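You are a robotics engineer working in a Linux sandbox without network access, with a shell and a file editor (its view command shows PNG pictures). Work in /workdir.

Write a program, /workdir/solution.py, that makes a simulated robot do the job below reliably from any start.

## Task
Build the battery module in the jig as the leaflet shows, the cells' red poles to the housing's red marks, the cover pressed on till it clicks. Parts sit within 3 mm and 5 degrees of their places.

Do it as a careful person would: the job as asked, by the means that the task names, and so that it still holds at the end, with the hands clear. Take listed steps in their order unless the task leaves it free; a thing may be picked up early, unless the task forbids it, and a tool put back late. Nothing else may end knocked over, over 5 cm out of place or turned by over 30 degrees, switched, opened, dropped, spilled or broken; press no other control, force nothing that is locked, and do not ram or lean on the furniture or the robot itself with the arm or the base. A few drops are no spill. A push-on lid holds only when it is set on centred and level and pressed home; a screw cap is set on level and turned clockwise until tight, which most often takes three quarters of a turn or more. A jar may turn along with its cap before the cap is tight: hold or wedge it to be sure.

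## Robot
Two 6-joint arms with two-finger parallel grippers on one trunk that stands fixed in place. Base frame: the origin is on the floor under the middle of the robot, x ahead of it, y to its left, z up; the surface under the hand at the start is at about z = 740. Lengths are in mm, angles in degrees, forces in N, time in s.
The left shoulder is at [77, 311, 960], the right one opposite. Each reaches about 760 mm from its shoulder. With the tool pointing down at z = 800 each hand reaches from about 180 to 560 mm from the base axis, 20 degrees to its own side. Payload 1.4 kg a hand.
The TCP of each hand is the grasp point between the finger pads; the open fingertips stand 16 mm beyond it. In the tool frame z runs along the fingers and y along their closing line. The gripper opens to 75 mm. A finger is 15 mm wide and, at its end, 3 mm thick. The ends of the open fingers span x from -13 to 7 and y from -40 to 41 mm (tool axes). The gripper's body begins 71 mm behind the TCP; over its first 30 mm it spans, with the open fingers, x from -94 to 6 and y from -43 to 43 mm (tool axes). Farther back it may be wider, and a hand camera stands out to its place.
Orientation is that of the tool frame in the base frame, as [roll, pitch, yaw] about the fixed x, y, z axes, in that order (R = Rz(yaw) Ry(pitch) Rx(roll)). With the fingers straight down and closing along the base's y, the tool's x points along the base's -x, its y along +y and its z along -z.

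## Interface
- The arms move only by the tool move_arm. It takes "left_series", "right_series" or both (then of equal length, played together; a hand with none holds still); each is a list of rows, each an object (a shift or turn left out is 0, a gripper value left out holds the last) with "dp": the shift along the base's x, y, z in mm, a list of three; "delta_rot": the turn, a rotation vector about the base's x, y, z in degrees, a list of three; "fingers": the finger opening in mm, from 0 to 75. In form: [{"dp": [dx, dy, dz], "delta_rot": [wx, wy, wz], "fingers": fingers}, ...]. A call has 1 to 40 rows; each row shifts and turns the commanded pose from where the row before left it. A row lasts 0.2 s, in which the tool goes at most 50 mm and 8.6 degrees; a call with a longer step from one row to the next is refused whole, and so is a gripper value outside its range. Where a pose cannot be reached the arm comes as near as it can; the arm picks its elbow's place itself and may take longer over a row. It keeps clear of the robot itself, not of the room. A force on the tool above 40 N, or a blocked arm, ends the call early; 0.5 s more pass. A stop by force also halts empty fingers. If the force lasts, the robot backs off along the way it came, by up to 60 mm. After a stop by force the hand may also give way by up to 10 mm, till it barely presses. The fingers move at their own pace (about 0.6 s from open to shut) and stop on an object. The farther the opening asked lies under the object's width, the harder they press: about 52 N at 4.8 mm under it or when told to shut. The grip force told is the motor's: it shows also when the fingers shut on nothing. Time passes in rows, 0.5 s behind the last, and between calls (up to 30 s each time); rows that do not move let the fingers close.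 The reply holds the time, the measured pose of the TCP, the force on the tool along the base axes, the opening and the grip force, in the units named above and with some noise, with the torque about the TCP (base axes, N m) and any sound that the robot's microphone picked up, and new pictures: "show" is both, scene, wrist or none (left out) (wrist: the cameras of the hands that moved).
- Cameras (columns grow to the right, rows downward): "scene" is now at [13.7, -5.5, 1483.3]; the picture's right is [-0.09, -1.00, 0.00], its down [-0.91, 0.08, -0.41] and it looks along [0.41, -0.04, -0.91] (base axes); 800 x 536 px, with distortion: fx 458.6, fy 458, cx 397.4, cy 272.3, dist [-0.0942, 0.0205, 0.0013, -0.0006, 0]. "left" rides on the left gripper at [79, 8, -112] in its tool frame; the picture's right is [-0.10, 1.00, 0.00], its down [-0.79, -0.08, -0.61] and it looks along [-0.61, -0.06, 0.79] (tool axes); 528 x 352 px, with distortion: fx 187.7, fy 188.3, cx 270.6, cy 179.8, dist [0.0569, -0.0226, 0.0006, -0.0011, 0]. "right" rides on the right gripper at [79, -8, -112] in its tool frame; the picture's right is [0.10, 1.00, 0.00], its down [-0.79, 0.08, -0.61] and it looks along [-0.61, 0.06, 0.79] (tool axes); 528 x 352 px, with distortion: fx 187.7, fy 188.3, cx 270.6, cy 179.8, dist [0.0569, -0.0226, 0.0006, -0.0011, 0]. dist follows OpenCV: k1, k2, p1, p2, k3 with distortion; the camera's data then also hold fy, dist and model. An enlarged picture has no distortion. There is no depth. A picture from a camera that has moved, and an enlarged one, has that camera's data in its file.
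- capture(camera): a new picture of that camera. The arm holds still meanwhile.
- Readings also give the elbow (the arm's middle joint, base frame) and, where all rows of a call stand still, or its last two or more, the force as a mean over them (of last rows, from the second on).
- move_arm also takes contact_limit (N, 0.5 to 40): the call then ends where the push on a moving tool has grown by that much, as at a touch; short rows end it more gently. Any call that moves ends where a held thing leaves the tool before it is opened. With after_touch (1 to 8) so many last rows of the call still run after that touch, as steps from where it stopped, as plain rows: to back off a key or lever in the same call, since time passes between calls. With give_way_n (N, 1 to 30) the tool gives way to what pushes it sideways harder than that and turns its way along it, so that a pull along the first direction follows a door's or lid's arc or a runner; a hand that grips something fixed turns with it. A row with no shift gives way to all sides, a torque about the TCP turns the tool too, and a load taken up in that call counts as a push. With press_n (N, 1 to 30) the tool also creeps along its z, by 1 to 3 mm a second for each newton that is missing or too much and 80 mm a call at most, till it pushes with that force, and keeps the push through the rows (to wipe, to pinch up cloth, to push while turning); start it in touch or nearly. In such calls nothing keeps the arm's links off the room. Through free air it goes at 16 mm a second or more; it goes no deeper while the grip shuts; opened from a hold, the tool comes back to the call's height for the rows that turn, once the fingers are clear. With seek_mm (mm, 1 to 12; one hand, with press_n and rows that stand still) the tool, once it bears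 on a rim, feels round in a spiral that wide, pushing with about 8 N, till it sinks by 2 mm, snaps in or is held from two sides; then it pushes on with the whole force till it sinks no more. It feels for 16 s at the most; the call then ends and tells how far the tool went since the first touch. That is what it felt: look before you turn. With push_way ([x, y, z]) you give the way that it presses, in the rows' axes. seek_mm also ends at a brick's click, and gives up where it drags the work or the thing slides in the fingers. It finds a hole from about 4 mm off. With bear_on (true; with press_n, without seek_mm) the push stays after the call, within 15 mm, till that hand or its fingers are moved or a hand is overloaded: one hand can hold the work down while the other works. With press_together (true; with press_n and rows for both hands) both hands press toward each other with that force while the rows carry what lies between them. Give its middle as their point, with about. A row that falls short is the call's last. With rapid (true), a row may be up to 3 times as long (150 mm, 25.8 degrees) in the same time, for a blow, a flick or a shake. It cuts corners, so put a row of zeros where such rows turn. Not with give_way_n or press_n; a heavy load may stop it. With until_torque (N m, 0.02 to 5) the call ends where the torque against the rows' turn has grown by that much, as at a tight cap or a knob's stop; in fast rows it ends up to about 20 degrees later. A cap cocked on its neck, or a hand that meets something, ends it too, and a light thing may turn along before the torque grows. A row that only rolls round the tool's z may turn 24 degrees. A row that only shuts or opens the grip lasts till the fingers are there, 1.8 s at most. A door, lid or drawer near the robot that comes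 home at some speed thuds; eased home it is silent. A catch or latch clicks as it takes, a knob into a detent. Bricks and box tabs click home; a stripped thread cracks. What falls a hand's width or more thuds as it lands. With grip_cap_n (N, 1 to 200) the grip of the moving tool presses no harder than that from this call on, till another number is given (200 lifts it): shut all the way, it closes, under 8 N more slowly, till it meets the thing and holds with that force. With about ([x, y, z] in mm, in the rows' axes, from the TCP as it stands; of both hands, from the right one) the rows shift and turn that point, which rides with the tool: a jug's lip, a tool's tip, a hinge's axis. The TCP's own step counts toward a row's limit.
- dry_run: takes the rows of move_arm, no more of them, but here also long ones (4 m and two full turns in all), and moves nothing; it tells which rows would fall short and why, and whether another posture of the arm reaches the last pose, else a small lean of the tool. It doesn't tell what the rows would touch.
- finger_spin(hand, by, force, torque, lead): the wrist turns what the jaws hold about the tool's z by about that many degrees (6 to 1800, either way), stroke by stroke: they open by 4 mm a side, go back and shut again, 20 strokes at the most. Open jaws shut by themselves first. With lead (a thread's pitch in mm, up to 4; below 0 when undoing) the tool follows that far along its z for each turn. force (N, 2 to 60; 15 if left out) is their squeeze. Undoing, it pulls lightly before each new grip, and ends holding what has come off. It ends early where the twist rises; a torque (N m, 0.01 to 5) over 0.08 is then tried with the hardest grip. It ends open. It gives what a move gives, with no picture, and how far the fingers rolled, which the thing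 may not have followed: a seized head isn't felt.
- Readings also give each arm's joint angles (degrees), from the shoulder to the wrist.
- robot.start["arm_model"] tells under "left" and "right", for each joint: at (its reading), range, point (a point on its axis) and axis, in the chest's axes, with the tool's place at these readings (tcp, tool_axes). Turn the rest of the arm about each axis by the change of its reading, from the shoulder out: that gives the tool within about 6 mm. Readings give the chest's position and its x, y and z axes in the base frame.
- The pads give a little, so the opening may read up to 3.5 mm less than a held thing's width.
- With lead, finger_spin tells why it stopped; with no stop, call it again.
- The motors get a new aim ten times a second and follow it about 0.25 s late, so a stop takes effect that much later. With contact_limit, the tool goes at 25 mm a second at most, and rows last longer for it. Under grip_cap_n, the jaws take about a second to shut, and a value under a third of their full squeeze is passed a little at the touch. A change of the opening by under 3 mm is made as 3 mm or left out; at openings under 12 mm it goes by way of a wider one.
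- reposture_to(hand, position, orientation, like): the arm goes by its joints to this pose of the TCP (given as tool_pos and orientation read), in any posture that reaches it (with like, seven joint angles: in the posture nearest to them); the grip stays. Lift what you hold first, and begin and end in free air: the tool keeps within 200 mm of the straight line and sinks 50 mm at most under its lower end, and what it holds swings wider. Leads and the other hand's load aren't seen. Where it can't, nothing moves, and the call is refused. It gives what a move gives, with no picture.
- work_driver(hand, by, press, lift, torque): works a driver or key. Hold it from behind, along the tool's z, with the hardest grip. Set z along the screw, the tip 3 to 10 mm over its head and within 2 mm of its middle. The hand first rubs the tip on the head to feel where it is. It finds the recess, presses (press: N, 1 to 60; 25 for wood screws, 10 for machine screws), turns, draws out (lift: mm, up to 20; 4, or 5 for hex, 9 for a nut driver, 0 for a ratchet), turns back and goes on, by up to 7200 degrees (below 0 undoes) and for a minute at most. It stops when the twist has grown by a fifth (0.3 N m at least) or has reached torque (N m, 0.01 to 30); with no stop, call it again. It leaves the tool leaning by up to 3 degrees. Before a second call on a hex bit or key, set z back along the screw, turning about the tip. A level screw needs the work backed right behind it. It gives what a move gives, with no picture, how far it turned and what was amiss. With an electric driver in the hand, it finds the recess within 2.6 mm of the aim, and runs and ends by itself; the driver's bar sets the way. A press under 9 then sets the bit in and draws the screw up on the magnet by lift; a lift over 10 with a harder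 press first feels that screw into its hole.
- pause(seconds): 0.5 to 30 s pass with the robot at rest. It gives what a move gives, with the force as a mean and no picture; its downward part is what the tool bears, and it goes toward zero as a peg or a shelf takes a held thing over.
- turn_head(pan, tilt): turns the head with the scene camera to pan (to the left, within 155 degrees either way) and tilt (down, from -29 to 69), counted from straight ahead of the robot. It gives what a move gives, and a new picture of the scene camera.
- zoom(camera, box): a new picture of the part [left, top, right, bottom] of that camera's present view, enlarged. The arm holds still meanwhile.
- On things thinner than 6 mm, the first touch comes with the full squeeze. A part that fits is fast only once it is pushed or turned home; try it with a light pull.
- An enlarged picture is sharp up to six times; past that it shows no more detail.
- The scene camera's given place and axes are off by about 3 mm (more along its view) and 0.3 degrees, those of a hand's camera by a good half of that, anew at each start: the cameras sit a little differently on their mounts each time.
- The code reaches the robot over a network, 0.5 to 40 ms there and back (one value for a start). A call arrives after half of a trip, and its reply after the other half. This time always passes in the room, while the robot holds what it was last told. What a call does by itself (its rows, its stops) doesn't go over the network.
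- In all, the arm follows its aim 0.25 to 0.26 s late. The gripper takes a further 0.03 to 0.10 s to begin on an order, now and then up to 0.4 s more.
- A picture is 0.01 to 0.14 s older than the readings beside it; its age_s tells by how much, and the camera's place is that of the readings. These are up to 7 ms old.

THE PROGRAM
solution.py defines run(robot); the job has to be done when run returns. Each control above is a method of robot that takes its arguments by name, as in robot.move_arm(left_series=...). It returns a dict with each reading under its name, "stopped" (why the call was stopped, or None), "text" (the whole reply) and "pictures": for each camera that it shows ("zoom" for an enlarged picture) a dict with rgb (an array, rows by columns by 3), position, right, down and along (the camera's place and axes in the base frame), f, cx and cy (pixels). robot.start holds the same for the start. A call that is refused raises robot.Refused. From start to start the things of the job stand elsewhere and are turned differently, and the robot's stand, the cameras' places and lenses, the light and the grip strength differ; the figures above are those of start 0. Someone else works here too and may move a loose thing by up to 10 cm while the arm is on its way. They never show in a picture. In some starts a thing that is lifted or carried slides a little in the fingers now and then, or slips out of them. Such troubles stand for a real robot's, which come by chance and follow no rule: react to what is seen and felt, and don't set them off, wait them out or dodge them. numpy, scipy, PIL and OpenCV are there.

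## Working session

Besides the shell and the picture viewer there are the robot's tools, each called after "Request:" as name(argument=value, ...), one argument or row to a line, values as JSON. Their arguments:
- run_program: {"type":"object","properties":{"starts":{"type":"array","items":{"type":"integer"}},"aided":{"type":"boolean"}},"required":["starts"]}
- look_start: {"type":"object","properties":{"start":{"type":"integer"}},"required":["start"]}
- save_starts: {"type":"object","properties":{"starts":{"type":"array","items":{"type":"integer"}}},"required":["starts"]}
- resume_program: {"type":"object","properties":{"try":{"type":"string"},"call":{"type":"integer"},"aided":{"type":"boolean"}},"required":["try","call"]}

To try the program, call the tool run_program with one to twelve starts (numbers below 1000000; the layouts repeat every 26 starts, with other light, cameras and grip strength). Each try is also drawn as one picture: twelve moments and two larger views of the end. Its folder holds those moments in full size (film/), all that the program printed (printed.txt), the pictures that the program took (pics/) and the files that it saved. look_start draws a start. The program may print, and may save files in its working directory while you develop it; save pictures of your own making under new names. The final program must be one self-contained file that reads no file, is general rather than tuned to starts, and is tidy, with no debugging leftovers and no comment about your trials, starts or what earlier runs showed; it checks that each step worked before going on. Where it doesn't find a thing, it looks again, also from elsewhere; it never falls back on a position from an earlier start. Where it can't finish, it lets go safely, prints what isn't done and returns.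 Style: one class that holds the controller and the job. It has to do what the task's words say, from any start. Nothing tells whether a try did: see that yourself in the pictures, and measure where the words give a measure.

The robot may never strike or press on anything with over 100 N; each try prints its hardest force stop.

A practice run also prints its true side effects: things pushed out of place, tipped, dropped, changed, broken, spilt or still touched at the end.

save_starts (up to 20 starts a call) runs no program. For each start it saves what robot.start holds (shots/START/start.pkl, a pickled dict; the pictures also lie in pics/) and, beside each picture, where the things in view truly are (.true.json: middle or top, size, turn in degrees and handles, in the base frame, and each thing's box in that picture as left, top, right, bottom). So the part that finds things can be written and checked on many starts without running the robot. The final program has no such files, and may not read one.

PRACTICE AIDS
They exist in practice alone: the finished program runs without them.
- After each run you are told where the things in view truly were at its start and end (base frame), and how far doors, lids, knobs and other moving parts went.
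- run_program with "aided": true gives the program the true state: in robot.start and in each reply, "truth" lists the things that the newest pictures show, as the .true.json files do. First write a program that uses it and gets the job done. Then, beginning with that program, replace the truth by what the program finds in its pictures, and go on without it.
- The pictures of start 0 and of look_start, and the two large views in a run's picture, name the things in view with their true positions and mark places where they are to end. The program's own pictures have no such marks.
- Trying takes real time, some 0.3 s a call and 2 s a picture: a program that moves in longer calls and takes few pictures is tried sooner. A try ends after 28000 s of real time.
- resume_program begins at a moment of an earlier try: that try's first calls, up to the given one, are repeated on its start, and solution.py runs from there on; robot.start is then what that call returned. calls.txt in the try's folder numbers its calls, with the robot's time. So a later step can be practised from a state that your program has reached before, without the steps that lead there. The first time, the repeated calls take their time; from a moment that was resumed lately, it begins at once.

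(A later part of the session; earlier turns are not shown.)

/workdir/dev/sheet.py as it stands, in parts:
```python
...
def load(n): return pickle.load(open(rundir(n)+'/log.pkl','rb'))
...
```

Request:
run_program(
  starts=[20,21,22,23,24,25,136,137,138,139,140,141],
)

```text
start 20: the program ran to its end; ended at 1298 s after 1626 calls; force stops 0; side effects: none; picture: runs/054_start20/film.png
truly, at the start (base frame, mm): prismatic cell middle [446.0, 315.0, 783.0], turned -55.0 degrees; prismatic cell middle [485.0, 209.0, 783.0], turned -77.0 degrees; prismatic cell middle [530.0, 159.0, 783.0], turned -103.0 degrees; prismatic cell middle [491.0, 92.0, 783.0], turned -84.0 degrees; cell separator middle [620.0, 231.0, 777.0], turned -90.0 degrees; cell separator middle [620.0, 184.0, 777.0], turned -90.0 degrees; cell separator middle [620.0, 139.0, 777.0], turned -90.0 degrees; pole frame middle [662.0, -110.0, 746.0], turned -68.0 degrees; sense board middle [529.0, -245.0, 762.0], turned -90.0 degrees; bus bar middle [492.0, -220.0, 757.0], turned -91.0 degrees; bus bar middle [489.0, -295.0, 757.0], turned -94.0 degrees; bus bar middle [488.0, -372.0, 757.0], turned -93.0 degrees; red terminal pillar middle [529.0, -330.0, 764.0], turned -90.0 degrees; black terminal pillar middle [529.0, -380.0, 764.0], turned -90.0 degrees; vented cover middle [618.0, -421.0, 777.0], turned -122.0 degrees
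truly, at the end (base frame, mm): prismatic cell middle [516.0, -64.0, 795.0], turned -90.0 degrees; prismatic cell middle [516.0, -37.0, 795.0], turned 90.0 degrees; prismatic cell middle [516.0, -90.0, 795.0], turned 90.0 degrees; prismatic cell middle [516.0, -10.0, 795.0], turned -90.0 degrees; pole frame middle [516.0, -51.0, 830.0], turned 90.0 degrees; sense board middle [517.0, -50.0, 834.0], turned -90.0 degrees; bus bar middle [533.0, -24.0, 836.0], turned -90.0 degrees; bus bar middle [533.0, -77.0, 836.0], turned -90.0 degrees; bus bar middle [499.0, -49.0, 836.0], turned -90.0 degrees; red terminal pillar middle [500.0, -10.0, 844.0], turned 10.0 degrees; black terminal pillar middle [499.0, -90.0, 844.0], turned 12.0 degrees; vented cover middle [515.0, -50.0, 829.0], turned -90.0 degrees
frame: the frame slipped out of the fingers
The module is built and its cover has clicked.

start 21: the program ran to its end; ended at 1188 s after 1546 calls; force stops 0; side effects: none; picture: runs/054_start21/film.png
truly, at the start (base frame, mm): prismatic cell middle [365.0, 233.0, 783.0], turned -97.0 degrees; prismatic cell middle [452.0, 212.0, 783.0], turned -113.0 degrees; prismatic cell middle [389.0, 125.0, 783.0], turned -61.0 degrees; prismatic cell middle [408.0, 53.0, 783.0], turned -117.0 degrees; cell separator middle [620.0, 231.0, 777.0], turned -90.0 degrees; cell separator middle [620.0, 184.0, 777.0], turned -90.0 degrees; cell separator middle [620.0, 139.0, 777.0], turned -90.0 degrees; pole frame middle [671.0, -172.0, 746.0], turned -98.0 degrees; sense board middle [529.0, -245.0, 762.0], turned -90.0 degrees; bus bar middle [479.0, -223.0, 757.0], turned -90.0 degrees; bus bar middle [493.0, -281.0, 757.0], turned -79.0 degrees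; bus bar middle [489.0, -352.0, 757.0], turned -94.0 degrees; red terminal pillar middle [529.0, -330.0, 764.0], turned -90.0 degrees; black terminal pillar middle [529.0, -380.0, 764.0], turned -90.0 degrees; vented cover middle [668.0, -387.0, 777.0], turned -100.0 degrees
truly, at the end (base frame, mm): prismatic cell middle [516.0, -63.0, 795.0], turned -90.0 degrees; prismatic cell middle [516.0, -36.0, 795.0], turned 90.0 degrees; prismatic cell middle [516.0, -90.0, 795.0], turned 90.0 degrees; prismatic cell middle [516.0, -9.0, 795.0], turned -90.0 degrees; pole frame middle [516.0, -50.0, 830.0], turned -90.0 degrees; sense board middle [516.0, -51.0, 834.0], turned -90.0 degrees; bus bar middle [534.0, -22.0, 836.0], turned -90.0 degrees; bus bar middle [534.0, -76.0, 836.0], turned -90.0 degrees; bus bar middle [500.0, -49.0, 836.0], turned -90.0 degrees; red terminal pillar middle [499.0, -9.0, 844.0], turned 9.0 degrees; black terminal pillar middle [499.0, -90.0, 844.0], turned 14.0 degrees; vented cover middle [515.0, -50.0, 829.0], turned -90.0 degrees
The module is built and its cover has clicked.

start 22: the program ran to its end; ended at 1237 s after 1601 calls; force stops 0; side effects: none; picture: runs/054_start22/film.png
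truly, at the start (base frame, mm): prismatic cell middle [521.0, 303.0, 783.0], turned -109.0 degrees; prismatic cell middle [386.0, 126.0, 783.0], turned -112.0 degrees; prismatic cell middle [428.0, 201.0, 783.0], turned -110.0 degrees; prismatic cell middle [381.0, 37.0, 783.0], turned -69.0 degrees; cell separator middle [620.0, 231.0, 777.0], turned -90.0 degrees; cell separator middle [620.0, 184.0, 777.0], turned -90.0 degrees; cell separator middle [620.0, 139.0, 777.0], turned -90.0 degrees; pole frame middle [663.0, -235.0, 746.0], turned -92.0 degrees; sense board middle [529.0, -245.0, 762.0], turned -90.0 degrees; bus bar middle [489.0, -224.0, 757.0], turned -89.0 degrees; bus bar middle [497.0, -281.0, 757.0], turned -90.0 degrees; bus bar middle [489.0, -354.0, 757.0], turned -85.0 degrees; red terminal pillar middle [529.0, -330.0, 764.0], turned -90.0 degrees; black terminal pillar middle [529.0, -380.0, 764.0], turned -90.0 degrees; vented cover middle [644.0, -431.0, 777.0], turned -85.0 degrees; four-cell housing middle [515.0, -50.0, 799.0], turned -90.0 degrees
truly, at the end (base frame, mm): prismatic cell middle [516.0, -36.0, 795.0], turned 90.0 degrees; prismatic cell middle [516.0, -63.0, 795.0], turned -90.0 degrees; prismatic cell middle [516.0, -90.0, 795.0], turned 90.0 degrees; prismatic cell middle [516.0, -10.0, 795.0], turned -90.0 degrees; cell separator middle [515.0, -50.0, 793.0], turned -91.0 degrees; cell separator middle [515.0, -23.0, 793.0], turned -90.0 degrees; pole frame middle [516.0, -51.0, 830.0], turned -90.0 degrees; sense board middle [516.0, -51.0, 834.0], turned -91.0 degrees; bus bar middle [534.0, -23.0, 836.0], turned -90.0 degrees; bus bar middle [534.0, -77.0, 836.0], turned -90.0 degrees; bus bar middle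 [500.0, -50.0, 836.0], turned -90.0 degrees; red terminal pillar middle [499.0, -10.0, 844.0], turned 7.0 degrees; black terminal pillar middle [500.0, -90.0, 844.0], turned 8.0 degrees; vented cover middle [515.0, -50.0, 829.0], turned -90.0 degrees
cell 4: the cell slipped out of the fingers
The module is built and its cover has clicked.

start 23: the program ran to its end; ended at 1176 s after 1504 calls; force stops 0; side effects: none; picture: runs/054_start23/film.png
truly, at the start (base frame, mm): prismatic cell middle [392.0, 177.0, 783.0], turned -50.0 degrees; prismatic cell middle [419.0, 244.0, 783.0], turned -104.0 degrees; prismatic cell middle [510.0, 153.0, 783.0], turned -87.0 degrees; prismatic cell middle [386.0, 52.0, 783.0], turned -72.0 degrees; cell separator middle [620.0, 231.0, 777.0], turned -90.0 degrees; cell separator middle [620.0, 184.0, 777.0], turned -90.0 degrees; cell separator middle [620.0, 139.0, 777.0], turned -90.0 degrees; pole frame middle [670.0, -186.0, 746.0], turned -97.0 degrees; sense board middle [529.0, -245.0, 762.0], turned -90.0 degrees; bus bar middle [493.0, -220.0, 757.0], turned -82.0 degrees; bus bar middle [486.0, -283.0, 757.0], turned -106.0 degrees; bus bar middle [495.0, -362.0, 757.0], turned -93.0 degrees; red terminal pillar middle [529.0, -330.0, 764.0], turned -90.0 degrees; black terminal pillar middle [529.0, -380.0, 764.0], turned -90.0 degrees; vented cover middle [648.0, -407.0, 777.0], turned -93.0 degrees
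truly, at the end (base frame, mm): prismatic cell middle [516.0, -91.0, 795.0], turned 90.0 degrees; prismatic cell middle [516.0, -63.0, 795.0], turned -90.0 degrees; prismatic cell middle [516.0, -37.0, 795.0], turned 90.0 degrees; prismatic cell middle [516.0, -10.0, 795.0], turned -90.0 degrees; pole frame middle [516.0, -51.0, 830.0], turned -90.0 degrees; sense board middle [516.0, -51.0, 834.0], turned -90.0 degrees; bus bar middle [533.0, -23.0, 836.0], turned -90.0 degrees; bus bar middle [533.0, -77.0, 836.0], turned -90.0 degrees; bus bar middle [499.0, -49.0, 836.0], turned -90.0 degrees; red terminal pillar middle [499.0, -9.0, 844.0], turned 10.0 degrees; black terminal pillar middle [499.0, -91.0, 844.0], turned 11.0 degrees; vented cover middle [515.0, -50.0, 829.0], turned -90.0 degrees
The module is built and its cover has clicked.

start 24: the program ran to its end; ended at 1103 s after 1491 calls; force stops 0; side effects: none; picture: runs/054_start24/film.png
truly, at the start (base frame, mm): prismatic cell middle [359.0, 292.0, 783.0], turned -108.0 degrees; prismatic cell middle [409.0, 208.0, 783.0], turned -120.0 degrees; prismatic cell middle [413.0, 151.0, 783.0], turned -85.0 degrees; prismatic cell middle [374.0, 13.0, 783.0], turned -113.0 degrees; cell separator middle [620.0, 231.0, 777.0], turned -90.0 degrees; cell separator middle [620.0, 184.0, 777.0], turned -90.0 degrees; cell separator middle [620.0, 139.0, 777.0], turned -90.0 degrees; pole frame middle [621.0, -212.0, 746.0], turned -97.0 degrees; sense board middle [529.0, -245.0, 762.0], turned -90.0 degrees; bus bar middle [482.0, -224.0, 757.0], turned -91.0 degrees; bus bar middle [489.0, -298.0, 757.0], turned -80.0 degrees; bus bar middle [499.0, -356.0, 757.0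], turned -90.0 degrees; red terminal pillar middle [529.0, -330.0, 764.0], turned -90.0 degrees; black terminal pillar middle [529.0, -380.0, 764.0], turned -90.0 degrees; vented cover middle [727.0, -384.0, 777.0], turned -109.0 degrees
truly, at the end (base frame, mm): prismatic cell middle [516.0, -64.0, 795.0], turned -90.0 degrees; prismatic cell middle [516.0, -37.0, 795.0], turned 90.0 degrees; prismatic cell middle [516.0, -91.0, 795.0], turned 90.0 degrees; prismatic cell middle [516.0, -10.0, 795.0], turned -90.0 degrees; pole frame middle [516.0, -50.0, 830.0], turned -90.0 degrees; sense board middle [516.0, -50.0, 834.0], turned -90.0 degrees; bus bar middle [534.0, -22.0, 836.0], turned -90.0 degrees; bus bar middle [533.0, -77.0, 836.0], turned -89.0 degrees; bus bar middle [499.0, -49.0, 836.0], turned -89.0 degrees; red terminal pillar middle [499.0, -9.0, 844.0], turned 8.0 degrees; black terminal pillar middle [499.0, -91.0, 844.0], turned 8.0 degrees; vented cover middle [515.0, -50.0, 829.0], turned -90.0 degrees
The module is built and its cover has clicked.

start 25: the program ran to its end; ended at 1209 s after 1566 calls; force stops 0; side effects: none; picture: runs/054_start25/film.png
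truly, at the start (base frame, mm): prismatic cell middle [385.0, 176.0, 783.0], turned -78.0 degrees; prismatic cell middle [398.0, 236.0, 783.0], turned -122.0 degrees; prismatic cell middle [369.0, 67.0, 783.0], turned -129.0 degrees; prismatic cell middle [489.0, 143.0, 783.0], turned -82.0 degrees; cell separator middle [620.0, 231.0, 777.0], turned -90.0 degrees; cell separator middle [620.0, 184.0, 777.0], turned -90.0 degrees; cell separator middle [620.0, 139.0, 777.0], turned -90.0 degrees; pole frame middle [623.0, -188.0, 746.0], turned -55.0 degrees; sense board middle [529.0, -245.0, 762.0], turned -90.0 degrees; bus bar middle [498.0, -218.0, 757.0], turned -85.0 degrees; bus bar middle [484.0, -289.0, 757.0], turned -77.0 degrees; bus bar middle [481.0, -353.0, 757.0], turned -81.0 degrees; red terminal pillar middle [529.0, -330.0, 764.0], turned -90.0 degrees; black terminal pillar middle [529.0, -380.0, 764.0], turned -90.0 degrees; vented cover middle [611.0, -411.0, 777.0], turned -93.0 degrees
truly, at the end (base frame, mm): prismatic cell middle [516.0, -91.0, 795.0], turned 90.0 degrees; prismatic cell middle [516.0, -64.0, 795.0], turned -90.0 degrees; prismatic cell middle [516.0, -10.0, 795.0], turned -90.0 degrees; prismatic cell middle [516.0, -37.0, 795.0], turned 90.0 degrees; pole frame middle [516.0, -51.0, 830.0], turned 90.0 degrees; sense board middle [516.0, -51.0, 834.0], turned -90.0 degrees; bus bar middle [533.0, -23.0, 836.0], turned -90.0 degrees; bus bar middle [533.0, -78.0, 836.0], turned -89.0 degrees; bus bar middle [499.0, -50.0, 836.0], turned -90.0 degrees; red terminal pillar middle [499.0, -10.0, 844.0], turned 6.0 degrees; black terminal pillar middle [499.0, -90.0, 844.0], turned 14.0 degrees; vented cover middle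 [515.0, -50.0, 829.0], turned -90.0 degrees
cover: a cover is no longer where it was seen
The module is built and its cover has clicked.

start 136: the program ran to its end; ended at 1105 s after 1491 calls; force stops 0; side effects: none; picture: runs/054_start136/film.png
truly, at the start (base frame, mm): prismatic cell middle [509.0, 327.0, 783.0], turned -64.0 degrees; prismatic cell middle [429.0, 252.0, 783.0], turned -129.0 degrees; prismatic cell middle [403.0, 97.0, 783.0], turned -66.0 degrees; prismatic cell middle [496.0, 102.0, 783.0], turned -101.0 degrees; cell separator middle [620.0, 231.0, 777.0], turned -90.0 degrees; cell separator middle [620.0, 184.0, 777.0], turned -90.0 degrees; cell separator middle [620.0, 139.0, 777.0], turned -90.0 degrees; pole frame middle [626.0, -255.0, 746.0], turned -100.0 degrees; sense board middle [512.0, -257.0, 755.0], turned -87.0 degrees; bus bar middle [476.0, -217.0, 757.0], turned -91.0 degrees; bus bar middle [480.0, -300.0, 757.0], turned -96.0 degrees; bus bar middle [486.0, -369.0, 757.0], turned -89.0 degrees; red terminal pillar middle [529.0, -330.0, 764.0], turned -90.0 degrees; black terminal pillar middle [529.0, -380.0, 764.0], turned -90.0 degrees; vented cover middle [733.0, -333.0, 777.0], turned -100.0 degrees; four-cell housing middle [515.0, -50.0, 799.0], turned -90.0 degrees
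truly, at the end (base frame, mm): prismatic cell middle [516.0, -64.0, 795.0], turned -91.0 degrees; prismatic cell middle [516.0, -37.0, 795.0], turned 90.0 degrees; prismatic cell middle [516.0, -10.0, 795.0], turned -90.0 degrees; prismatic cell middle [516.0, -90.0, 795.0], turned 90.0 degrees; cell separator middle [516.0, -77.0, 793.0], turned -90.0 degrees; cell separator middle [516.0, -50.0, 793.0], turned -90.0 degrees; cell separator middle [516.0, -23.0, 793.0], turned -90.0 degrees; pole frame middle [516.0, -51.0, 830.0], turned -90.0 degrees; sense board middle [516.0, -51.0, 834.0], turned -90.0 degrees; bus bar middle [533.0, -23.0, 836.0], turned -90.0 degrees; bus bar middle [534.0, -78.0, 836.0], turned -90.0 degrees; bus bar middle [499.0, -50.0, 836.0], turned -90.0 degrees; red terminal pillar middle [498.0, -10.0, 844.0], turned 10.0 degrees; black terminal pillar middle [499.0, -91.0, 844.0], turned 9.0 degrees; vented cover middle [515.0, -50.0, 829.0], turned -90.0 degrees
The module is built and its cover has clicked.

start 137: the program ran to its end; ended at 1210 s after 1534 calls; force stops 0; side effects: none; picture: runs/054_start137/film.png
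truly, at the start (base frame, mm): prismatic cell middle [396.0, 190.0, 783.0], turned -94.0 degrees; prismatic cell middle [483.0, 215.0, 783.0], turned -84.0 degrees; prismatic cell middle [381.0, 41.0, 783.0], turned -74.0 degrees; prismatic cell middle [504.0, 117.0, 783.0], turned -83.0 degrees; cell separator middle [620.0, 231.0, 777.0], turned -90.0 degrees; cell separator middle [620.0, 184.0, 777.0], turned -90.0 degrees; cell separator middle [620.0, 139.0, 777.0], turned -90.0 degrees; pole frame middle [637.0, -232.0, 746.0], turned -118.0 degrees; sense board middle [529.0, -245.0, 762.0], turned -90.0 degrees; bus bar middle [497.0, -221.0, 757.0], turned -87.0 degrees; bus bar middle [477.0, -304.0, 757.0], turned -89.0 degrees; bus bar middle [491.0, -367.0, 757.0], turned -89.0 degrees; red terminal pillar middle [529.0, -330.0, 764.0], turned -90.0 degrees; black terminal pillar middle [529.0, -380.0, 764.0], turned -90.0 degrees; vented cover middle [643.0, -373.0, 777.0], turned -99.0 degrees
truly, at the end (base frame, mm): prismatic cell middle [516.0, -36.0, 795.0], turned 90.0 degrees; prismatic cell middle [515.0, -63.0, 795.0], turned -90.0 degrees; prismatic cell middle [516.0, -9.0, 795.0], turned -90.0 degrees; prismatic cell middle [515.0, -90.0, 795.0], turned 90.0 degrees; pole frame middle [516.0, -50.0, 830.0], turned -90.0 degrees; sense board middle [516.0, -50.0, 834.0], turned -90.0 degrees; bus bar middle [533.0, -22.0, 836.0], turned -90.0 degrees; bus bar middle [532.0, -77.0, 836.0], turned -91.0 degrees; bus bar middle [499.0, -49.0, 836.0], turned -89.0 degrees; red terminal pillar middle [499.0, -8.0, 844.0], turned 9.0 degrees; black terminal pillar middle [498.0, -90.0, 844.0], turned 7.0 degrees; vented cover middle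 [515.0, -50.0, 829.0], turned -90.0 degrees
The module is built and its cover has clicked.

start 138: the program ran to its end; ended at 1151 s after 1524 calls; force stops 0; side effects: none; picture: runs/054_start138/film.png
truly, at the start (base frame, mm): prismatic cell middle [389.0, 209.0, 783.0], turned -94.0 degrees; prismatic cell middle [393.0, 149.0, 783.0], turned -75.0 degrees; prismatic cell middle [489.0, 158.0, 783.0], turned -77.0 degrees; prismatic cell middle [384.0, 47.0, 783.0], turned -110.0 degrees; cell separator middle [620.0, 231.0, 777.0], turned -90.0 degrees; cell separator middle [620.0, 184.0, 777.0], turned -90.0 degrees; cell separator middle [620.0, 139.0, 777.0], turned -90.0 degrees; pole frame middle [625.0, -203.0, 746.0], turned -81.0 degrees; sense board middle [529.0, -245.0, 762.0], turned -90.0 degrees; bus bar middle [487.0, -238.0, 757.0], turned -81.0 degrees; bus bar middle [479.0, -295.0, 757.0], turned -90.0 degrees; bus bar middle [487.0, -356.0, 757.0], turned -88.0 degrees; red terminal pillar middle [529.0, -330.0, 764.0], turned -90.0 degrees; black terminal pillar middle [529.0, -380.0, 764.0], turned -90.0 degrees; vented cover middle [701.0, -391.0, 777.0], turned -107.0 degrees; four-cell housing middle [515.0, -50.0, 799.0], turned -90.0 degrees
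truly, at the end (base frame, mm): prismatic cell middle [516.0, -64.0, 795.0], turned -91.0 degrees; prismatic cell middle [516.0, -91.0, 795.0], turned 90.0 degrees; prismatic cell middle [516.0, -37.0, 795.0], turned 90.0 degrees; prismatic cell middle [516.0, -10.0, 795.0], turned -90.0 degrees; cell separator middle [516.0, -77.0, 793.0], turned -91.0 degrees; cell separator middle [515.0, -50.0, 793.0], turned -90.0 degrees; cell separator middle [515.0, -23.0, 793.0], turned -90.0 degrees; pole frame middle [516.0, -51.0, 830.0], turned -90.0 degrees; sense board middle [516.0, -51.0, 834.0], turned -90.0 degrees; bus bar middle [533.0, -23.0, 836.0], turned -90.0 degrees; bus bar middle [533.0, -78.0, 836.0], turned -90.0 degrees; bus bar middle [499.0, -50.0, 836.0], turned -89.0 degrees; red terminal pillar middle [499.0, -10.0, 844.0], turned 10.0 degrees; black terminal pillar middle [499.0, -91.0, 844.0], turned 10.0 degrees; vented cover middle [515.0, -50.0, 829.0], turned -90.0 degrees
The module is built and its cover has clicked.

start 139: the program ran to its end; ended at 1165 s after 1528 calls; force stops 0; side effects: none; picture: runs/054_start139/film.png
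truly, at the start (base frame, mm): prismatic cell middle [475.0, 308.0, 783.0], turned -49.0 degrees; prismatic cell middle [520.0, 244.0, 783.0], turned -70.0 degrees; prismatic cell middle [446.0, 193.0, 783.0], turned -85.0 degrees; prismatic cell middle [425.0, 99.0, 783.0], turned -112.0 degrees; cell separator middle [620.0, 231.0, 777.0], turned -90.0 degrees; cell separator middle [620.0, 184.0, 777.0], turned -90.0 degrees; cell separator middle [620.0, 139.0, 777.0], turned -90.0 degrees; pole frame middle [623.0, -193.0, 746.0], turned -53.0 degrees; sense board middle [529.0, -245.0, 762.0], turned -90.0 degrees; bus bar middle [484.0, -219.0, 757.0], turned -87.0 degrees; bus bar middle [487.0, -306.0, 757.0], turned -78.0 degrees; bus bar middle [479.0, -367.0, 757.0], turned -90.0 degrees; red terminal pillar middle [529.0, -330.0, 764.0], turned -90.0 degrees; black terminal pillar middle [529.0, -380.0, 764.0], turned -90.0 degrees; vented cover middle [630.0, -391.0, 777.0], turned -89.0 degrees
truly, at the end (base frame, mm): prismatic cell middle [516.0, -64.0, 795.0], turned -90.0 degrees; prismatic cell middle [516.0, -91.0, 795.0], turned 90.0 degrees; prismatic cell middle [516.0, -10.0, 795.0], turned -90.0 degrees; pole frame middle [516.0, -50.0, 830.0], turned 90.0 degrees; sense board middle [516.0, -50.0, 834.0], turned -90.0 degrees; bus bar middle [533.0, -23.0, 836.0], turned -90.0 degrees; bus bar middle [533.0, -78.0, 836.0], turned -90.0 degrees; bus bar middle [500.0, -50.0, 836.0], turned -90.0 degrees; red terminal pillar middle [499.0, -10.0, 844.0], turned 6.0 degrees; black terminal pillar middle [499.0, -92.0, 844.0], turned 13.0 degrees; vented cover middle [515.0, -50.0, 829.0], turned -90.0 degrees
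The module is built and its cover has clicked.

start 140: the program ran to its end; ended at 1224 s after 1605 calls; force stops 0; side effects: none; picture: runs/054_start140/film.png
truly, at the start (base frame, mm): prismatic cell middle [408.0, 160.0, 783.0], turned -100.0 degrees; prismatic cell middle [394.0, 234.0, 783.0], turned -107.0 degrees; prismatic cell middle [484.0, 162.0, 783.0], turned -88.0 degrees; prismatic cell middle [535.0, 95.0, 783.0], turned -87.0 degrees; cell separator middle [620.0, 231.0, 777.0], turned -90.0 degrees; cell separator middle [620.0, 184.0, 777.0], turned -90.0 degrees; cell separator middle [620.0, 139.0, 777.0], turned -90.0 degrees; pole frame middle [612.0, -292.0, 746.0], turned -90.0 degrees; sense board middle [529.0, -245.0, 762.0], turned -90.0 degrees; bus bar middle [479.0, -223.0, 757.0], turned -90.0 degrees; bus bar middle [485.0, -281.0, 757.0], turned -85.0 degrees; bus bar middle [483.0, -370.0, 757.0], turned -92.0 degrees; red terminal pillar middle [529.0, -330.0, 764.0], turned -90.0 degrees; black terminal pillar middle [529.0, -380.0, 764.0], turned -90.0 degrees; vented cover middle [769.0, -327.0, 777.0], turned -92.0 degrees
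truly, at the end (base frame, mm): prismatic cell middle [515.0, -9.0, 795.0], turned -90.0 degrees; prismatic cell middle [516.0, -63.0, 795.0], turned -90.0 degrees; prismatic cell middle [515.0, -37.0, 795.0], turned 90.0 degrees; prismatic cell middle [516.0, -91.0, 795.0], turned 90.0 degrees; pole frame middle [516.0, -51.0, 830.0], turned -90.0 degrees; sense board middle [516.0, -50.0, 834.0], turned -90.0 degrees; bus bar middle [532.0, -23.0, 836.0], turned -89.0 degrees; bus bar middle [533.0, -78.0, 836.0], turned -90.0 degrees; bus bar middle [499.0, -51.0, 836.0], turned -90.0 degrees; red terminal pillar middle [499.0, -9.0, 844.0], turned -13.0 degrees; black terminal pillar middle [499.0, -91.0, 844.0], turned 9.0 degrees; vented cover middle [515.0, -50.0, 829.0], turned -90.0 degrees
frame: a frame is no longer where it was seen
The module is built and its cover has clicked.

start 141: the program ran to its end; ended at 1096 s after 1460 calls; force stops 0; side effects: none; picture: runs/054_start141/film.png
truly, at the start (base frame, mm): prismatic cell middle [403.0, 246.0, 783.0], turned -121.0 degrees; prismatic cell middle [511.0, 243.0, 783.0], turned -77.0 degrees; prismatic cell middle [502.0, 155.0, 783.0], turned -108.0 degrees; prismatic cell middle [474.0, 96.0, 783.0], turned -110.0 degrees; cell separator middle [620.0, 231.0, 777.0], turned -90.0 degrees; cell separator middle [620.0, 184.0, 777.0], turned -90.0 degrees; cell separator middle [620.0, 139.0, 777.0], turned -90.0 degrees; pole frame middle [607.0, -234.0, 746.0], turned -89.0 degrees; sense board middle [529.0, -245.0, 762.0], turned -90.0 degrees; bus bar middle [487.0, -234.0, 757.0], turned -87.0 degrees; bus bar middle [486.0, -296.0, 757.0], turned -89.0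 degrees; bus bar middle [489.0, -361.0, 757.0], turned -79.0 degrees; red terminal pillar middle [529.0, -330.0, 764.0], turned -90.0 degrees; black terminal pillar middle [529.0, -380.0, 764.0], turned -90.0 degrees; vented cover middle [623.0, -418.0, 777.0], turned -102.0 degrees
truly, at the end (base frame, mm): prismatic cell middle [516.0, -37.0, 795.0], turned 90.0 degrees; prismatic cell middle [516.0, -10.0, 795.0], turned -90.0 degrees; pole frame middle [516.0, -51.0, 830.0], turned -90.0 degrees; sense board middle [517.0, -50.0, 834.0], turned -91.0 degrees; bus bar middle [534.0, -23.0, 836.0], turned -90.0 degrees; bus bar middle [533.0, -77.0, 836.0], turned -89.0 degrees; bus bar middle [499.0, -50.0, 836.0], turned -90.0 degrees; red terminal pillar middle [499.0, -10.0, 844.0], turned 11.0 degrees; black terminal pillar middle [499.0, -90.0, 844.0], turned 13.0 degrees; vented cover middle [515.0, -50.0, 829.0], turned -90.0 degrees
The module is built and its cover has clicked.
```

View /workdir/runs/054_start141/film.png

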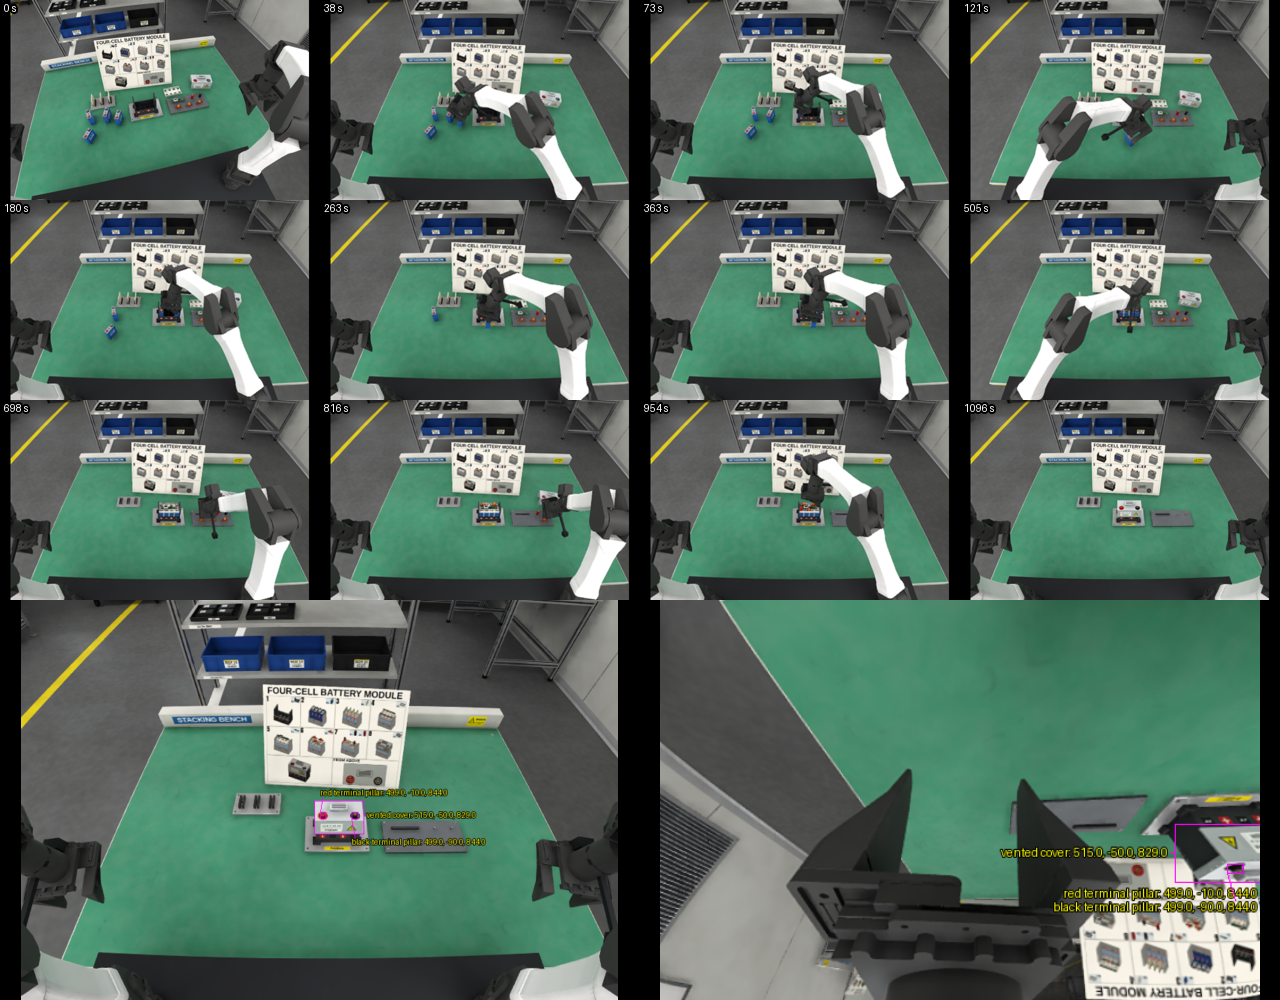

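View /workdir/runs/054_start20/film.png

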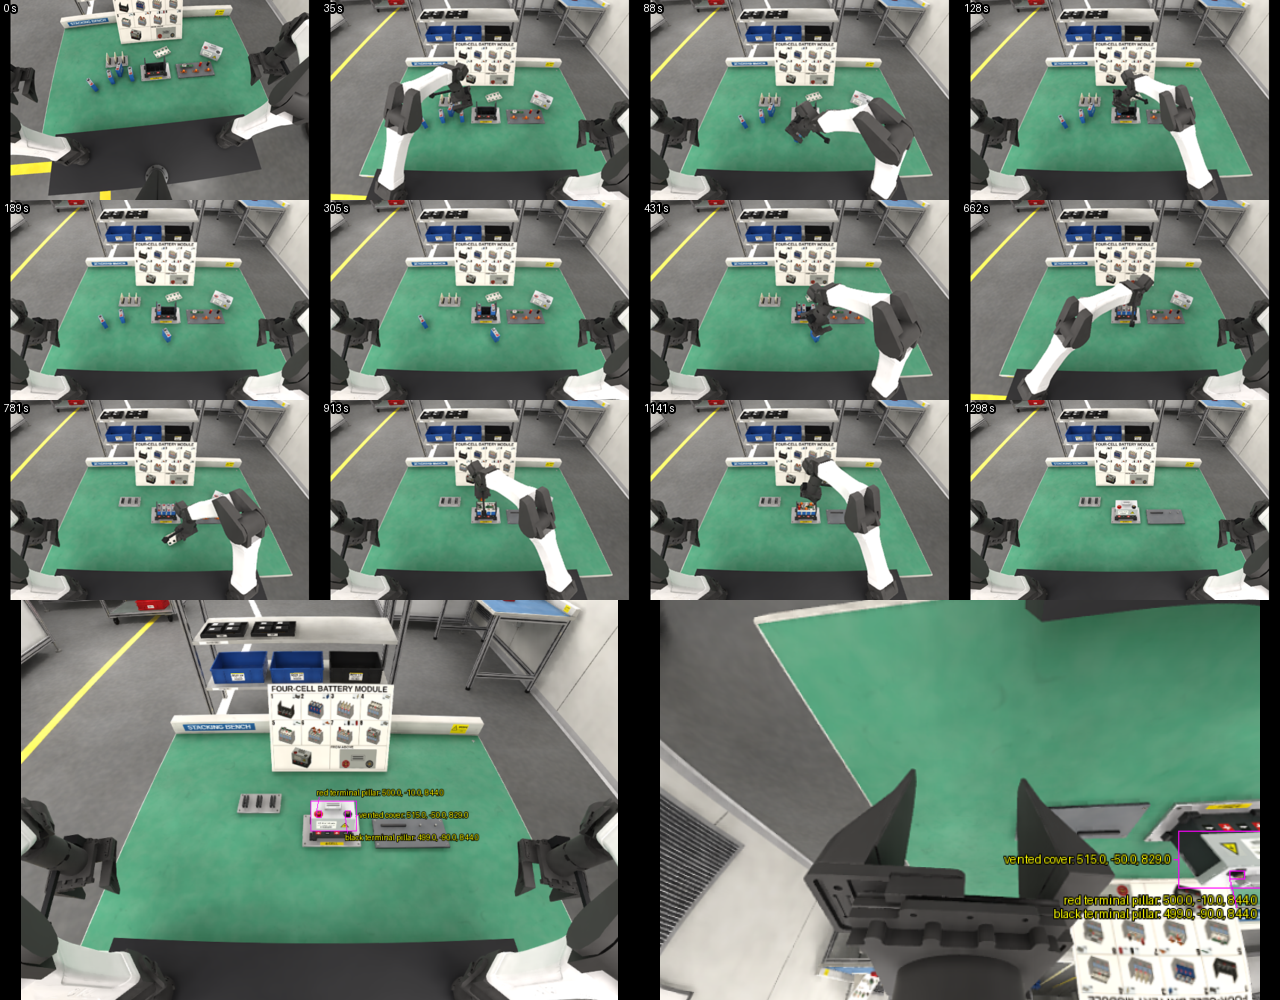

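```bash
cd /workdir; ls runs/054_start20; ls runs/054_start20/film; ls runs/054_start20/pics | wc -l; ls runs/054_start20/pics | head -20; head -c 1500 runs/054_start20/calls.txt; grep -n -i -E "thud|click|crack" runs/054_start*/calls.txt | cut -c1-200 | head -50
```

```text
calls.txt
film
film.png
pics
printed.txt
solution.py
00_0s.png
01_35s.png
02_88s.png
03_128s.png
04_189s.png
05_305s.png
06_431s.png
07_662s.png
08_781s.png
09_913s.png
10_1141s.png
11_1298s.png
1940
000_left.json
000_left.png
000_right.json
000_right.png
000_scene.json
000_scene.png
003_scene.json
003_scene.png
004_zoom.json
004_zoom.png
005_zoom.json
005_zoom.png
006_zoom.json
006_zoom.png
007_zoom.json
007_zoom.png
008_zoom.json
008_zoom.png
009_zoom.json
009_zoom.png
1 2.2 s move_arm
2 3.9 s move_arm
3 5.1 s turn_head
4 5.1 s zoom
5 5.2 s zoom
6 5.2 s zoom
7 5.3 s zoom
8 5.4 s zoom
9 6.1 s zoom
10 6.3 s zoom
11 6.8 s zoom
12 6.9 s zoom
13 7.4 s zoom
14 7.5 s zoom
15 8.0 s zoom
16 8.1 s zoom
17 8.7 s zoom
18 8.9 s zoom
19 9.2 s zoom
20 9.3 s zoom
21 9.8 s zoom
22 10.3 s zoom
23 10.6 s zoom
24 13.4 s zoom
25 16.3 s zoom
26 17.1 s zoom
27 17.2 s zoom
28 17.7 s zoom
29 17.9 s zoom
30 19.5 s zoom
31 19.6 s zoom
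32 21.1 s zoom
33 22.7 s zoom
34 22.8 s zoom
35 24.4 s zoom
36 24.6 s zoom
37 26.3 s zoom
38 26.4 s zoom
39 26.5 s zoom
40 27.7 s zoom
41 27.8 s zoom
42 28.0 s zoom
43 28.6 s zoom
44 28.7 s dry_run
45 29.3 s dry_run
46 29.4 s dry_run
47 34.7 s move_arm
48 34.7 s zoom
49 34.8 s zoom
50 38.0 s move_arm
51 38.0 s zoom
52 41.7 s move_arm
53 41.7 s zoom
54 42.9 s move_arm
55 42.9 s zoom
56 44.2 s move_arm
57 46.1 s move_arm
58 46.1 s zoom
59 53.7 s move_arm
60 53.7 s zoom
61 53.7 s zoom
62 54.8 s move_arm
63 54.8 s zoom
64 54.9 s zoom
65 55.9 s move_arm
66 56.0 s zoom
67 56.0 s zoom
68 57.0 s move_arm
69 57.1 s zoom
70 57.1 s zoom
71 58.1 s move_arm
72 58.2 s zoom
73 58.2 s zoom
74 59.3 s move_arm
75 59.3 s zoom
76 59.4 s zoom
77 60.5 s move_arm
78 60.5 s zoom
79 60.5 s zoom
80 61.6 s move_arm
81 61.6 s zoom
82 61.7 s zoom
83 61.7 s zoom
84 61.8 s zoom
85 62.9 s move_arm
86 62.9 s zoom
87 62.9 s zoom
88 63.0 s zoom
89 63.0 s zoom
90 63.9 s move_arm
91 63.9 s zoom
92 63.9 s zoom
93 64.0 s zoom
94 64.0 s zoom
95 64.9 s move_arm
96 64.9 s zoom
```

```bash
cd /workdir && cat runs/054_start20/pics/048_zoom.json | head -c 900; echo; sed -n 1690,1858p solution.py
```

```text
            if error[2] > -7 and np.linalg.norm(error[:2]) < 1.5:
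                break
            self.nudge(arm, np.r_[0.75 * error[:2], 0.6 * (error[2] + 3), 0, 0, 0])
            self.check_free(arm)
        self.note_lag(arm)

    def slide_free(self, part):
        """Slides a part out of a corner, or into reach. The fingertips bear only lightly on what is under them."""
        arm, stroke = self.plan_stroke(part)
        if not arm:
            self.refute(part, f"the {part.name} is out of reach")
        self.poise(arm, raised(stroke[0], 6), part)
        for goal in stroke[:1] * 6 + [pose for ends in zip(stroke, stroke[1:]) for pose in line(*ends, 6)]:
            step = 0.8 * difference(goal, arm.tool.pose)
            step[2] = np.clip(max(step[2], (arm.force[2] - 6) / 3), -3, 3)
            self.nudge(arm, step)
            if np.linalg.norm(arm.force) > 20:
                break
        self.draw_back(arm, 0)

    def press(self, part, force):
        """Presses on a part with the closed fingers, up to this force or till the cover clicks; gives the arm."""
        arm, top = self.arms["right"], apply(world(part), KINDS[part.name].top)
        yaw = np.degrees(np.arctan2(*(top - SHOULDER)[1::-1])) if part.name == "cover" else 0
        touch = tool_pose(top, yaw, 24) @ at(x=-6, z=-FINGER_TIP)
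        self.poise(arm, touch)
        for _ in range(20):
            if arm.force[2] > force or (self.clicked and part.name == "cover"):
                break
            drift = difference(touch, arm.tool.pose)[:2]
            self.follow(arm, [at(*np.clip(0.5 * drift, -1, 1), -2.5) @ arm.aim], 1.5)
        self.draw_back(arm, 0)
        return arm

    # ---- the steps

    def fetch(self, step):
        """Picks up a part for a step, after shifting it within reach or standing it up if need be."""
        for _ in range(5):
            part, grip, spot = self.choose(step)
            if not grip:
                self.slide_free(part)
                self.take_stock()
                continue
            fallen = not upright(world(part))
            arm = self.pick(part, grip)
            if spot is None:
                return arm
            self.put_down(arm, spot)
            if fallen:
                if KINDS[part.name].period == 360:  # which way round it is may not have shown while it lay
                    self.things.remove(part)
                self.take_stock()
        raise Setback(f"the {step.name} can't be brought within reach")

    def seat_error(self, part, step):
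        """How far a part is off its place: sideways, upwards, and in its turn."""
        error = difference(world(part), self.place_of(step))
        turn = wrap(yaw_of(world(part)) - yaw_of(self.place_of(step)), KINDS[part.name].period)
        return np.linalg.norm(error[:2]), error[2], abs(turn) * (KINDS[part.name].period >= 180)

    def shows(self, camera, part):
        """Whether a part's colours show where it is taken to be."""
        others = [body for body in self.scene() if body not in self.loose_parts()]
        return resemblance(self.zoom(camera, middle_of(part), 100), part, others) > 0.25

    def seated(self, camera, part, step):
        """Whether a part is seen to sit in a step's place. Where little of its outline shows, its colours tell."""
        aside, height, turn = self.seat_error(part, step)
        in_place = upright(world(part)) and aside < 3 and height < 2.5 and turn < 5
        return in_place and (support([part]) > 0.35 or (part.shown.sum() < 60 and self.shows(camera, part)))

    def already_there(self, step):
        """The part that has got into a step's place in spite of a setback, if any."""
        parts = [body for body in self.loose_parts() if body.name == step.name]
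        sunk = body_of(step.name, MODELS[step.name], self.place_of(step))
        if step.drop and self.shows(self.head(), sunk):
            same = [body for body in parts if self.seat_error(body, step)[0] < 25]
            self.things = [body for body in self.things if body not in same] + [sunk]
            return sunk
        return next((body for body in parts if self.seated(self.head(), body, step)), None)

    def insert(self, step):
        """Puts a part into a step's place, and presses it down if it stays high. Gives the part."""
        arm = self.fetch(step)
        part, self.clicked = arm.held, False
        try:
            self.deliver(arm, step)
        except Setback:
            if arm.held or self.seat_error(part, step)[0] > 3:
                raise
            self.draw_back(arm, arm.opening + 6)
        for force in (12, 25, None):
            part.pose = moved(part.pose, difference(self.place_of(step), part.pose) * (0.5, 0.5, 1, 1, 1, 0))
            self.look(arm, middle_of(part), 4, part, from_head=True)
            if step.drop:  # its slot leaves it no way to go but up and down
                part.pose = raised(self.place_of(step), max(0, self.seat_error(part, step)[1]))
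            if self.seated(arm.camera, part, step):
                return part
            aside, height, _ = self.seat_error(part, step)
            if not force or aside > 3 or height < 2.5:
                raise Setback(f"the {part.name} isn't seen to sit in its place")
            arm = self.press(part, force)

    def free_hands(self, step):
        """Sets down what a hand still holds, and takes the hands away."""
        for arm in self.arms.values():
            if not arm.parked and "robot's body" in self.reply["text"]:
                self.follow(arm, [at(x=25, z=10) @ arm.read], 4)
            if arm.held:
                self.glide(arm, raised(arm.tool.pose, 45), 4)
                grip = Record(**dict(vars(arm.grip), pose=inverse(arm.held.pose)))
                spot = self.plan_ferry(arm.held, step, [(np.inf, grip)])[2]
                self.put_down(arm, self.bench_spots(arm.held, [world(arm.held)])[0] if spot is None else spot)
            elif not arm.parked:
                self.draw_back(arm, arm.opening + 6)
            self.park(arm)

    def do_step(self, step):
        """Does a step, starting it afresh after each setback; tells whether it is done."""
        self.used_grips, self.used_ways, self.refuted = [], [], []
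        for attempt in range(self.ATTEMPTS):
            try:
                if attempt:
                    self.free_hands(step)
                if attempt or not self.housing:
                    self.take_stock()
                if not self.housing:
                    raise Setback("the jig isn't in sight")
                if step.label not in self.placed:
                    self.accept((attempt and self.already_there(step)) or self.insert(step), step)
                if step.name == "cover" and not self.clicked:
                    self.press(self.placed["cover"], 32)
                    if not self.clicked:
                        raise Setback("the cover hasn't clicked")
                return True
            except (Setback, self.robot.Refused) as setback:
                print(f"{step.label}: {setback}")
        return False

    def accept(self, part, step):
        attach(part, self.housing)
        self.placed[step.label], part.place = part, step.place
        part.pose = moved(part.pose, difference(part.place, part.pose) * (0, 0, 1, 1, 1, 0))

    def withdraw(self, step):
        """Ends with both hands empty and clear of the work."""
        for attempt in range(4):
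            try:
                for arm in self.arms.values():
                    if arm.held and attempt == 3:
                        self.draw_back(arm, arm.opening + 10)
                return self.free_hands(step)
            except (Setback, self.robot.Refused) as setback:
                print(f"withdrawing: {setback}")

    def build(self):
        self.get_ready()
        for k, step in enumerate(STEPS):
            if not self.do_step(step):
                print("Not done:", ", ".join(later.label for later in STEPS[k:]))
                break
        else:
            print("The module is built and its cover has clicked.")
        self.withdraw(step)


def run(robot):
    ModuleBuilder(robot).build()cat: runs/054_start20/pics/048_zoom.json: No such file or directory
```

```bash
cd /workdir && ls runs/054_start20/pics | sed -n 80,100p; ls runs/054_start20/pics | sort -n | tail -4; cat runs/054_start20/pics/004_zoom.json
```

```text
042_zoom.png
043_zoom.json
043_zoom.png
044_zoom.json
044_zoom.png
046_zoom.json
046_zoom.png
047_zoom.json
047_zoom.png
053_zoom.json
053_zoom.png
054_zoom.json
054_zoom.png
056_zoom.json
056_zoom.png
059_zoom.json
059_zoom.png
061_zoom.json
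061_zoom.png
064_zoom.json
064_zoom.png
1666_zoom.json
1666_zoom.png
1667_zoom.json
1667_zoom.png
{"position": [143.3, 460.6, 1016.8], "right": [-0.0716, 0.9973, 0.0179], "down": [0.6804, 0.0357, 0.732], "along": [0.7294, 0.0645, -0.6811], "f": 385.5, "cx": 263.3, "cy": 194.6, "age_s": 0.029}
```

```bash
cd /workdir && cat > dev/seps.py <<'E'
import json,glob,sys,os,numpy as np,cv2
run=sys.argv[1]; tiles=[]
def proj(c,p):
    d=np.array(p,float)-c['position']; z=d@c['along']
    return np.array([c['cx']+c['f']*(d@c['right'])/z,c['cy']+c['f']*(d@c['down'])/z]),z
def hit(c,im_wh,z):
    u,v=im_wh[0]/2,im_wh[1]/2
    r=np.array(c['along'])+np.array(c['right'])*(u-c['cx'])/c['f']+np.array(c['down'])*(v-c['cy'])/c['f']
    return np.array(c['position'])+r*(z-c['position'][2])/r[2]
for d in sorted(glob.glob(f'runs/{run}_start*'),key=lambda s:int(s.split('start')[1])):
    fs=sorted(glob.glob(d+'/pics/*_zoom.json'),key=lambda s:int(os.path.basename(s).split('_')[0]))
    cs=[json.load(open(f)) for f in fs]
    head=[c['position'][2]>1400 for c in cs]
    H=[hit(c,(800,536) if h else (528,352),790) for c,h in zip(cs,head)]
    last=max(i for i in range(len(cs)) if not head[i] and H[i][1]>100 and H[i][0]>570 and cs[i]['position'][1]>0)
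    nxt=min(i for i in range(last,len(cs)) if not head[i] and cs[i]['position'][1]<-20 and np.linalg.norm(hit(cs[i],(528,352),760)[:2]-(515,-50))>110 and H[i][1]<-70)
    cand=[i for i in range(last,nxt) if head[i] and np.linalg.norm(H[i][:2]-(515,-50))<70]
    best=None
    for i in cand:
        im=cv2.imread(fs[i][:-4]+'png'); p,z=proj(cs[i],(515,-50,805)); s=cs[i]['f']/z
        k=420/(150*s); M=np.array([[k,0,210-k*p[0]],[0,k,160-k*p[1]]])
        t=cv2.warpAffine(im,M,(420,320),flags=cv2.INTER_CUBIC)
        b=t.astype(int); sc=((b[...,0]-b[...,2])>50).sum()+i*5
        if best is None or sc>best[0]: best=(sc,t,i)
    t=best[1]; cv2.putText(t,d.split('start')[1]+' #'+os.path.basename(fs[best[2]]).split('_')[0],(4,18),0,0.6,(0,255,255),2); tiles.append(t)
while len(tiles)%3: tiles.append(np.zeros_like(tiles[0]))
cv2.imwrite(f'dev/seps_{run}.png',np.vstack([np.hstack(tiles[i:i+3]) for i in range(0,len(tiles),3)]))
E
python dev/seps.py 054 && echo ok
```

```text
Traceback (most recent call last):
  File "/workdir/dev/seps.py", line 25, in <module>
    t=best[1]; cv2.putText(t,d.split('start')[1]+' #'+os.path.basename(fs[best[2]]).split('_')[0],(4,18),0,0.6,(0,255,255),2); tiles.append(t)
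      ~~~~^^^
TypeError: 'NoneType' object is not subscriptable
```

View /workdir/dev/seps_054.png

```text
The path /workdir/dev/seps_054.png does not exist. Please provide a valid path.
```

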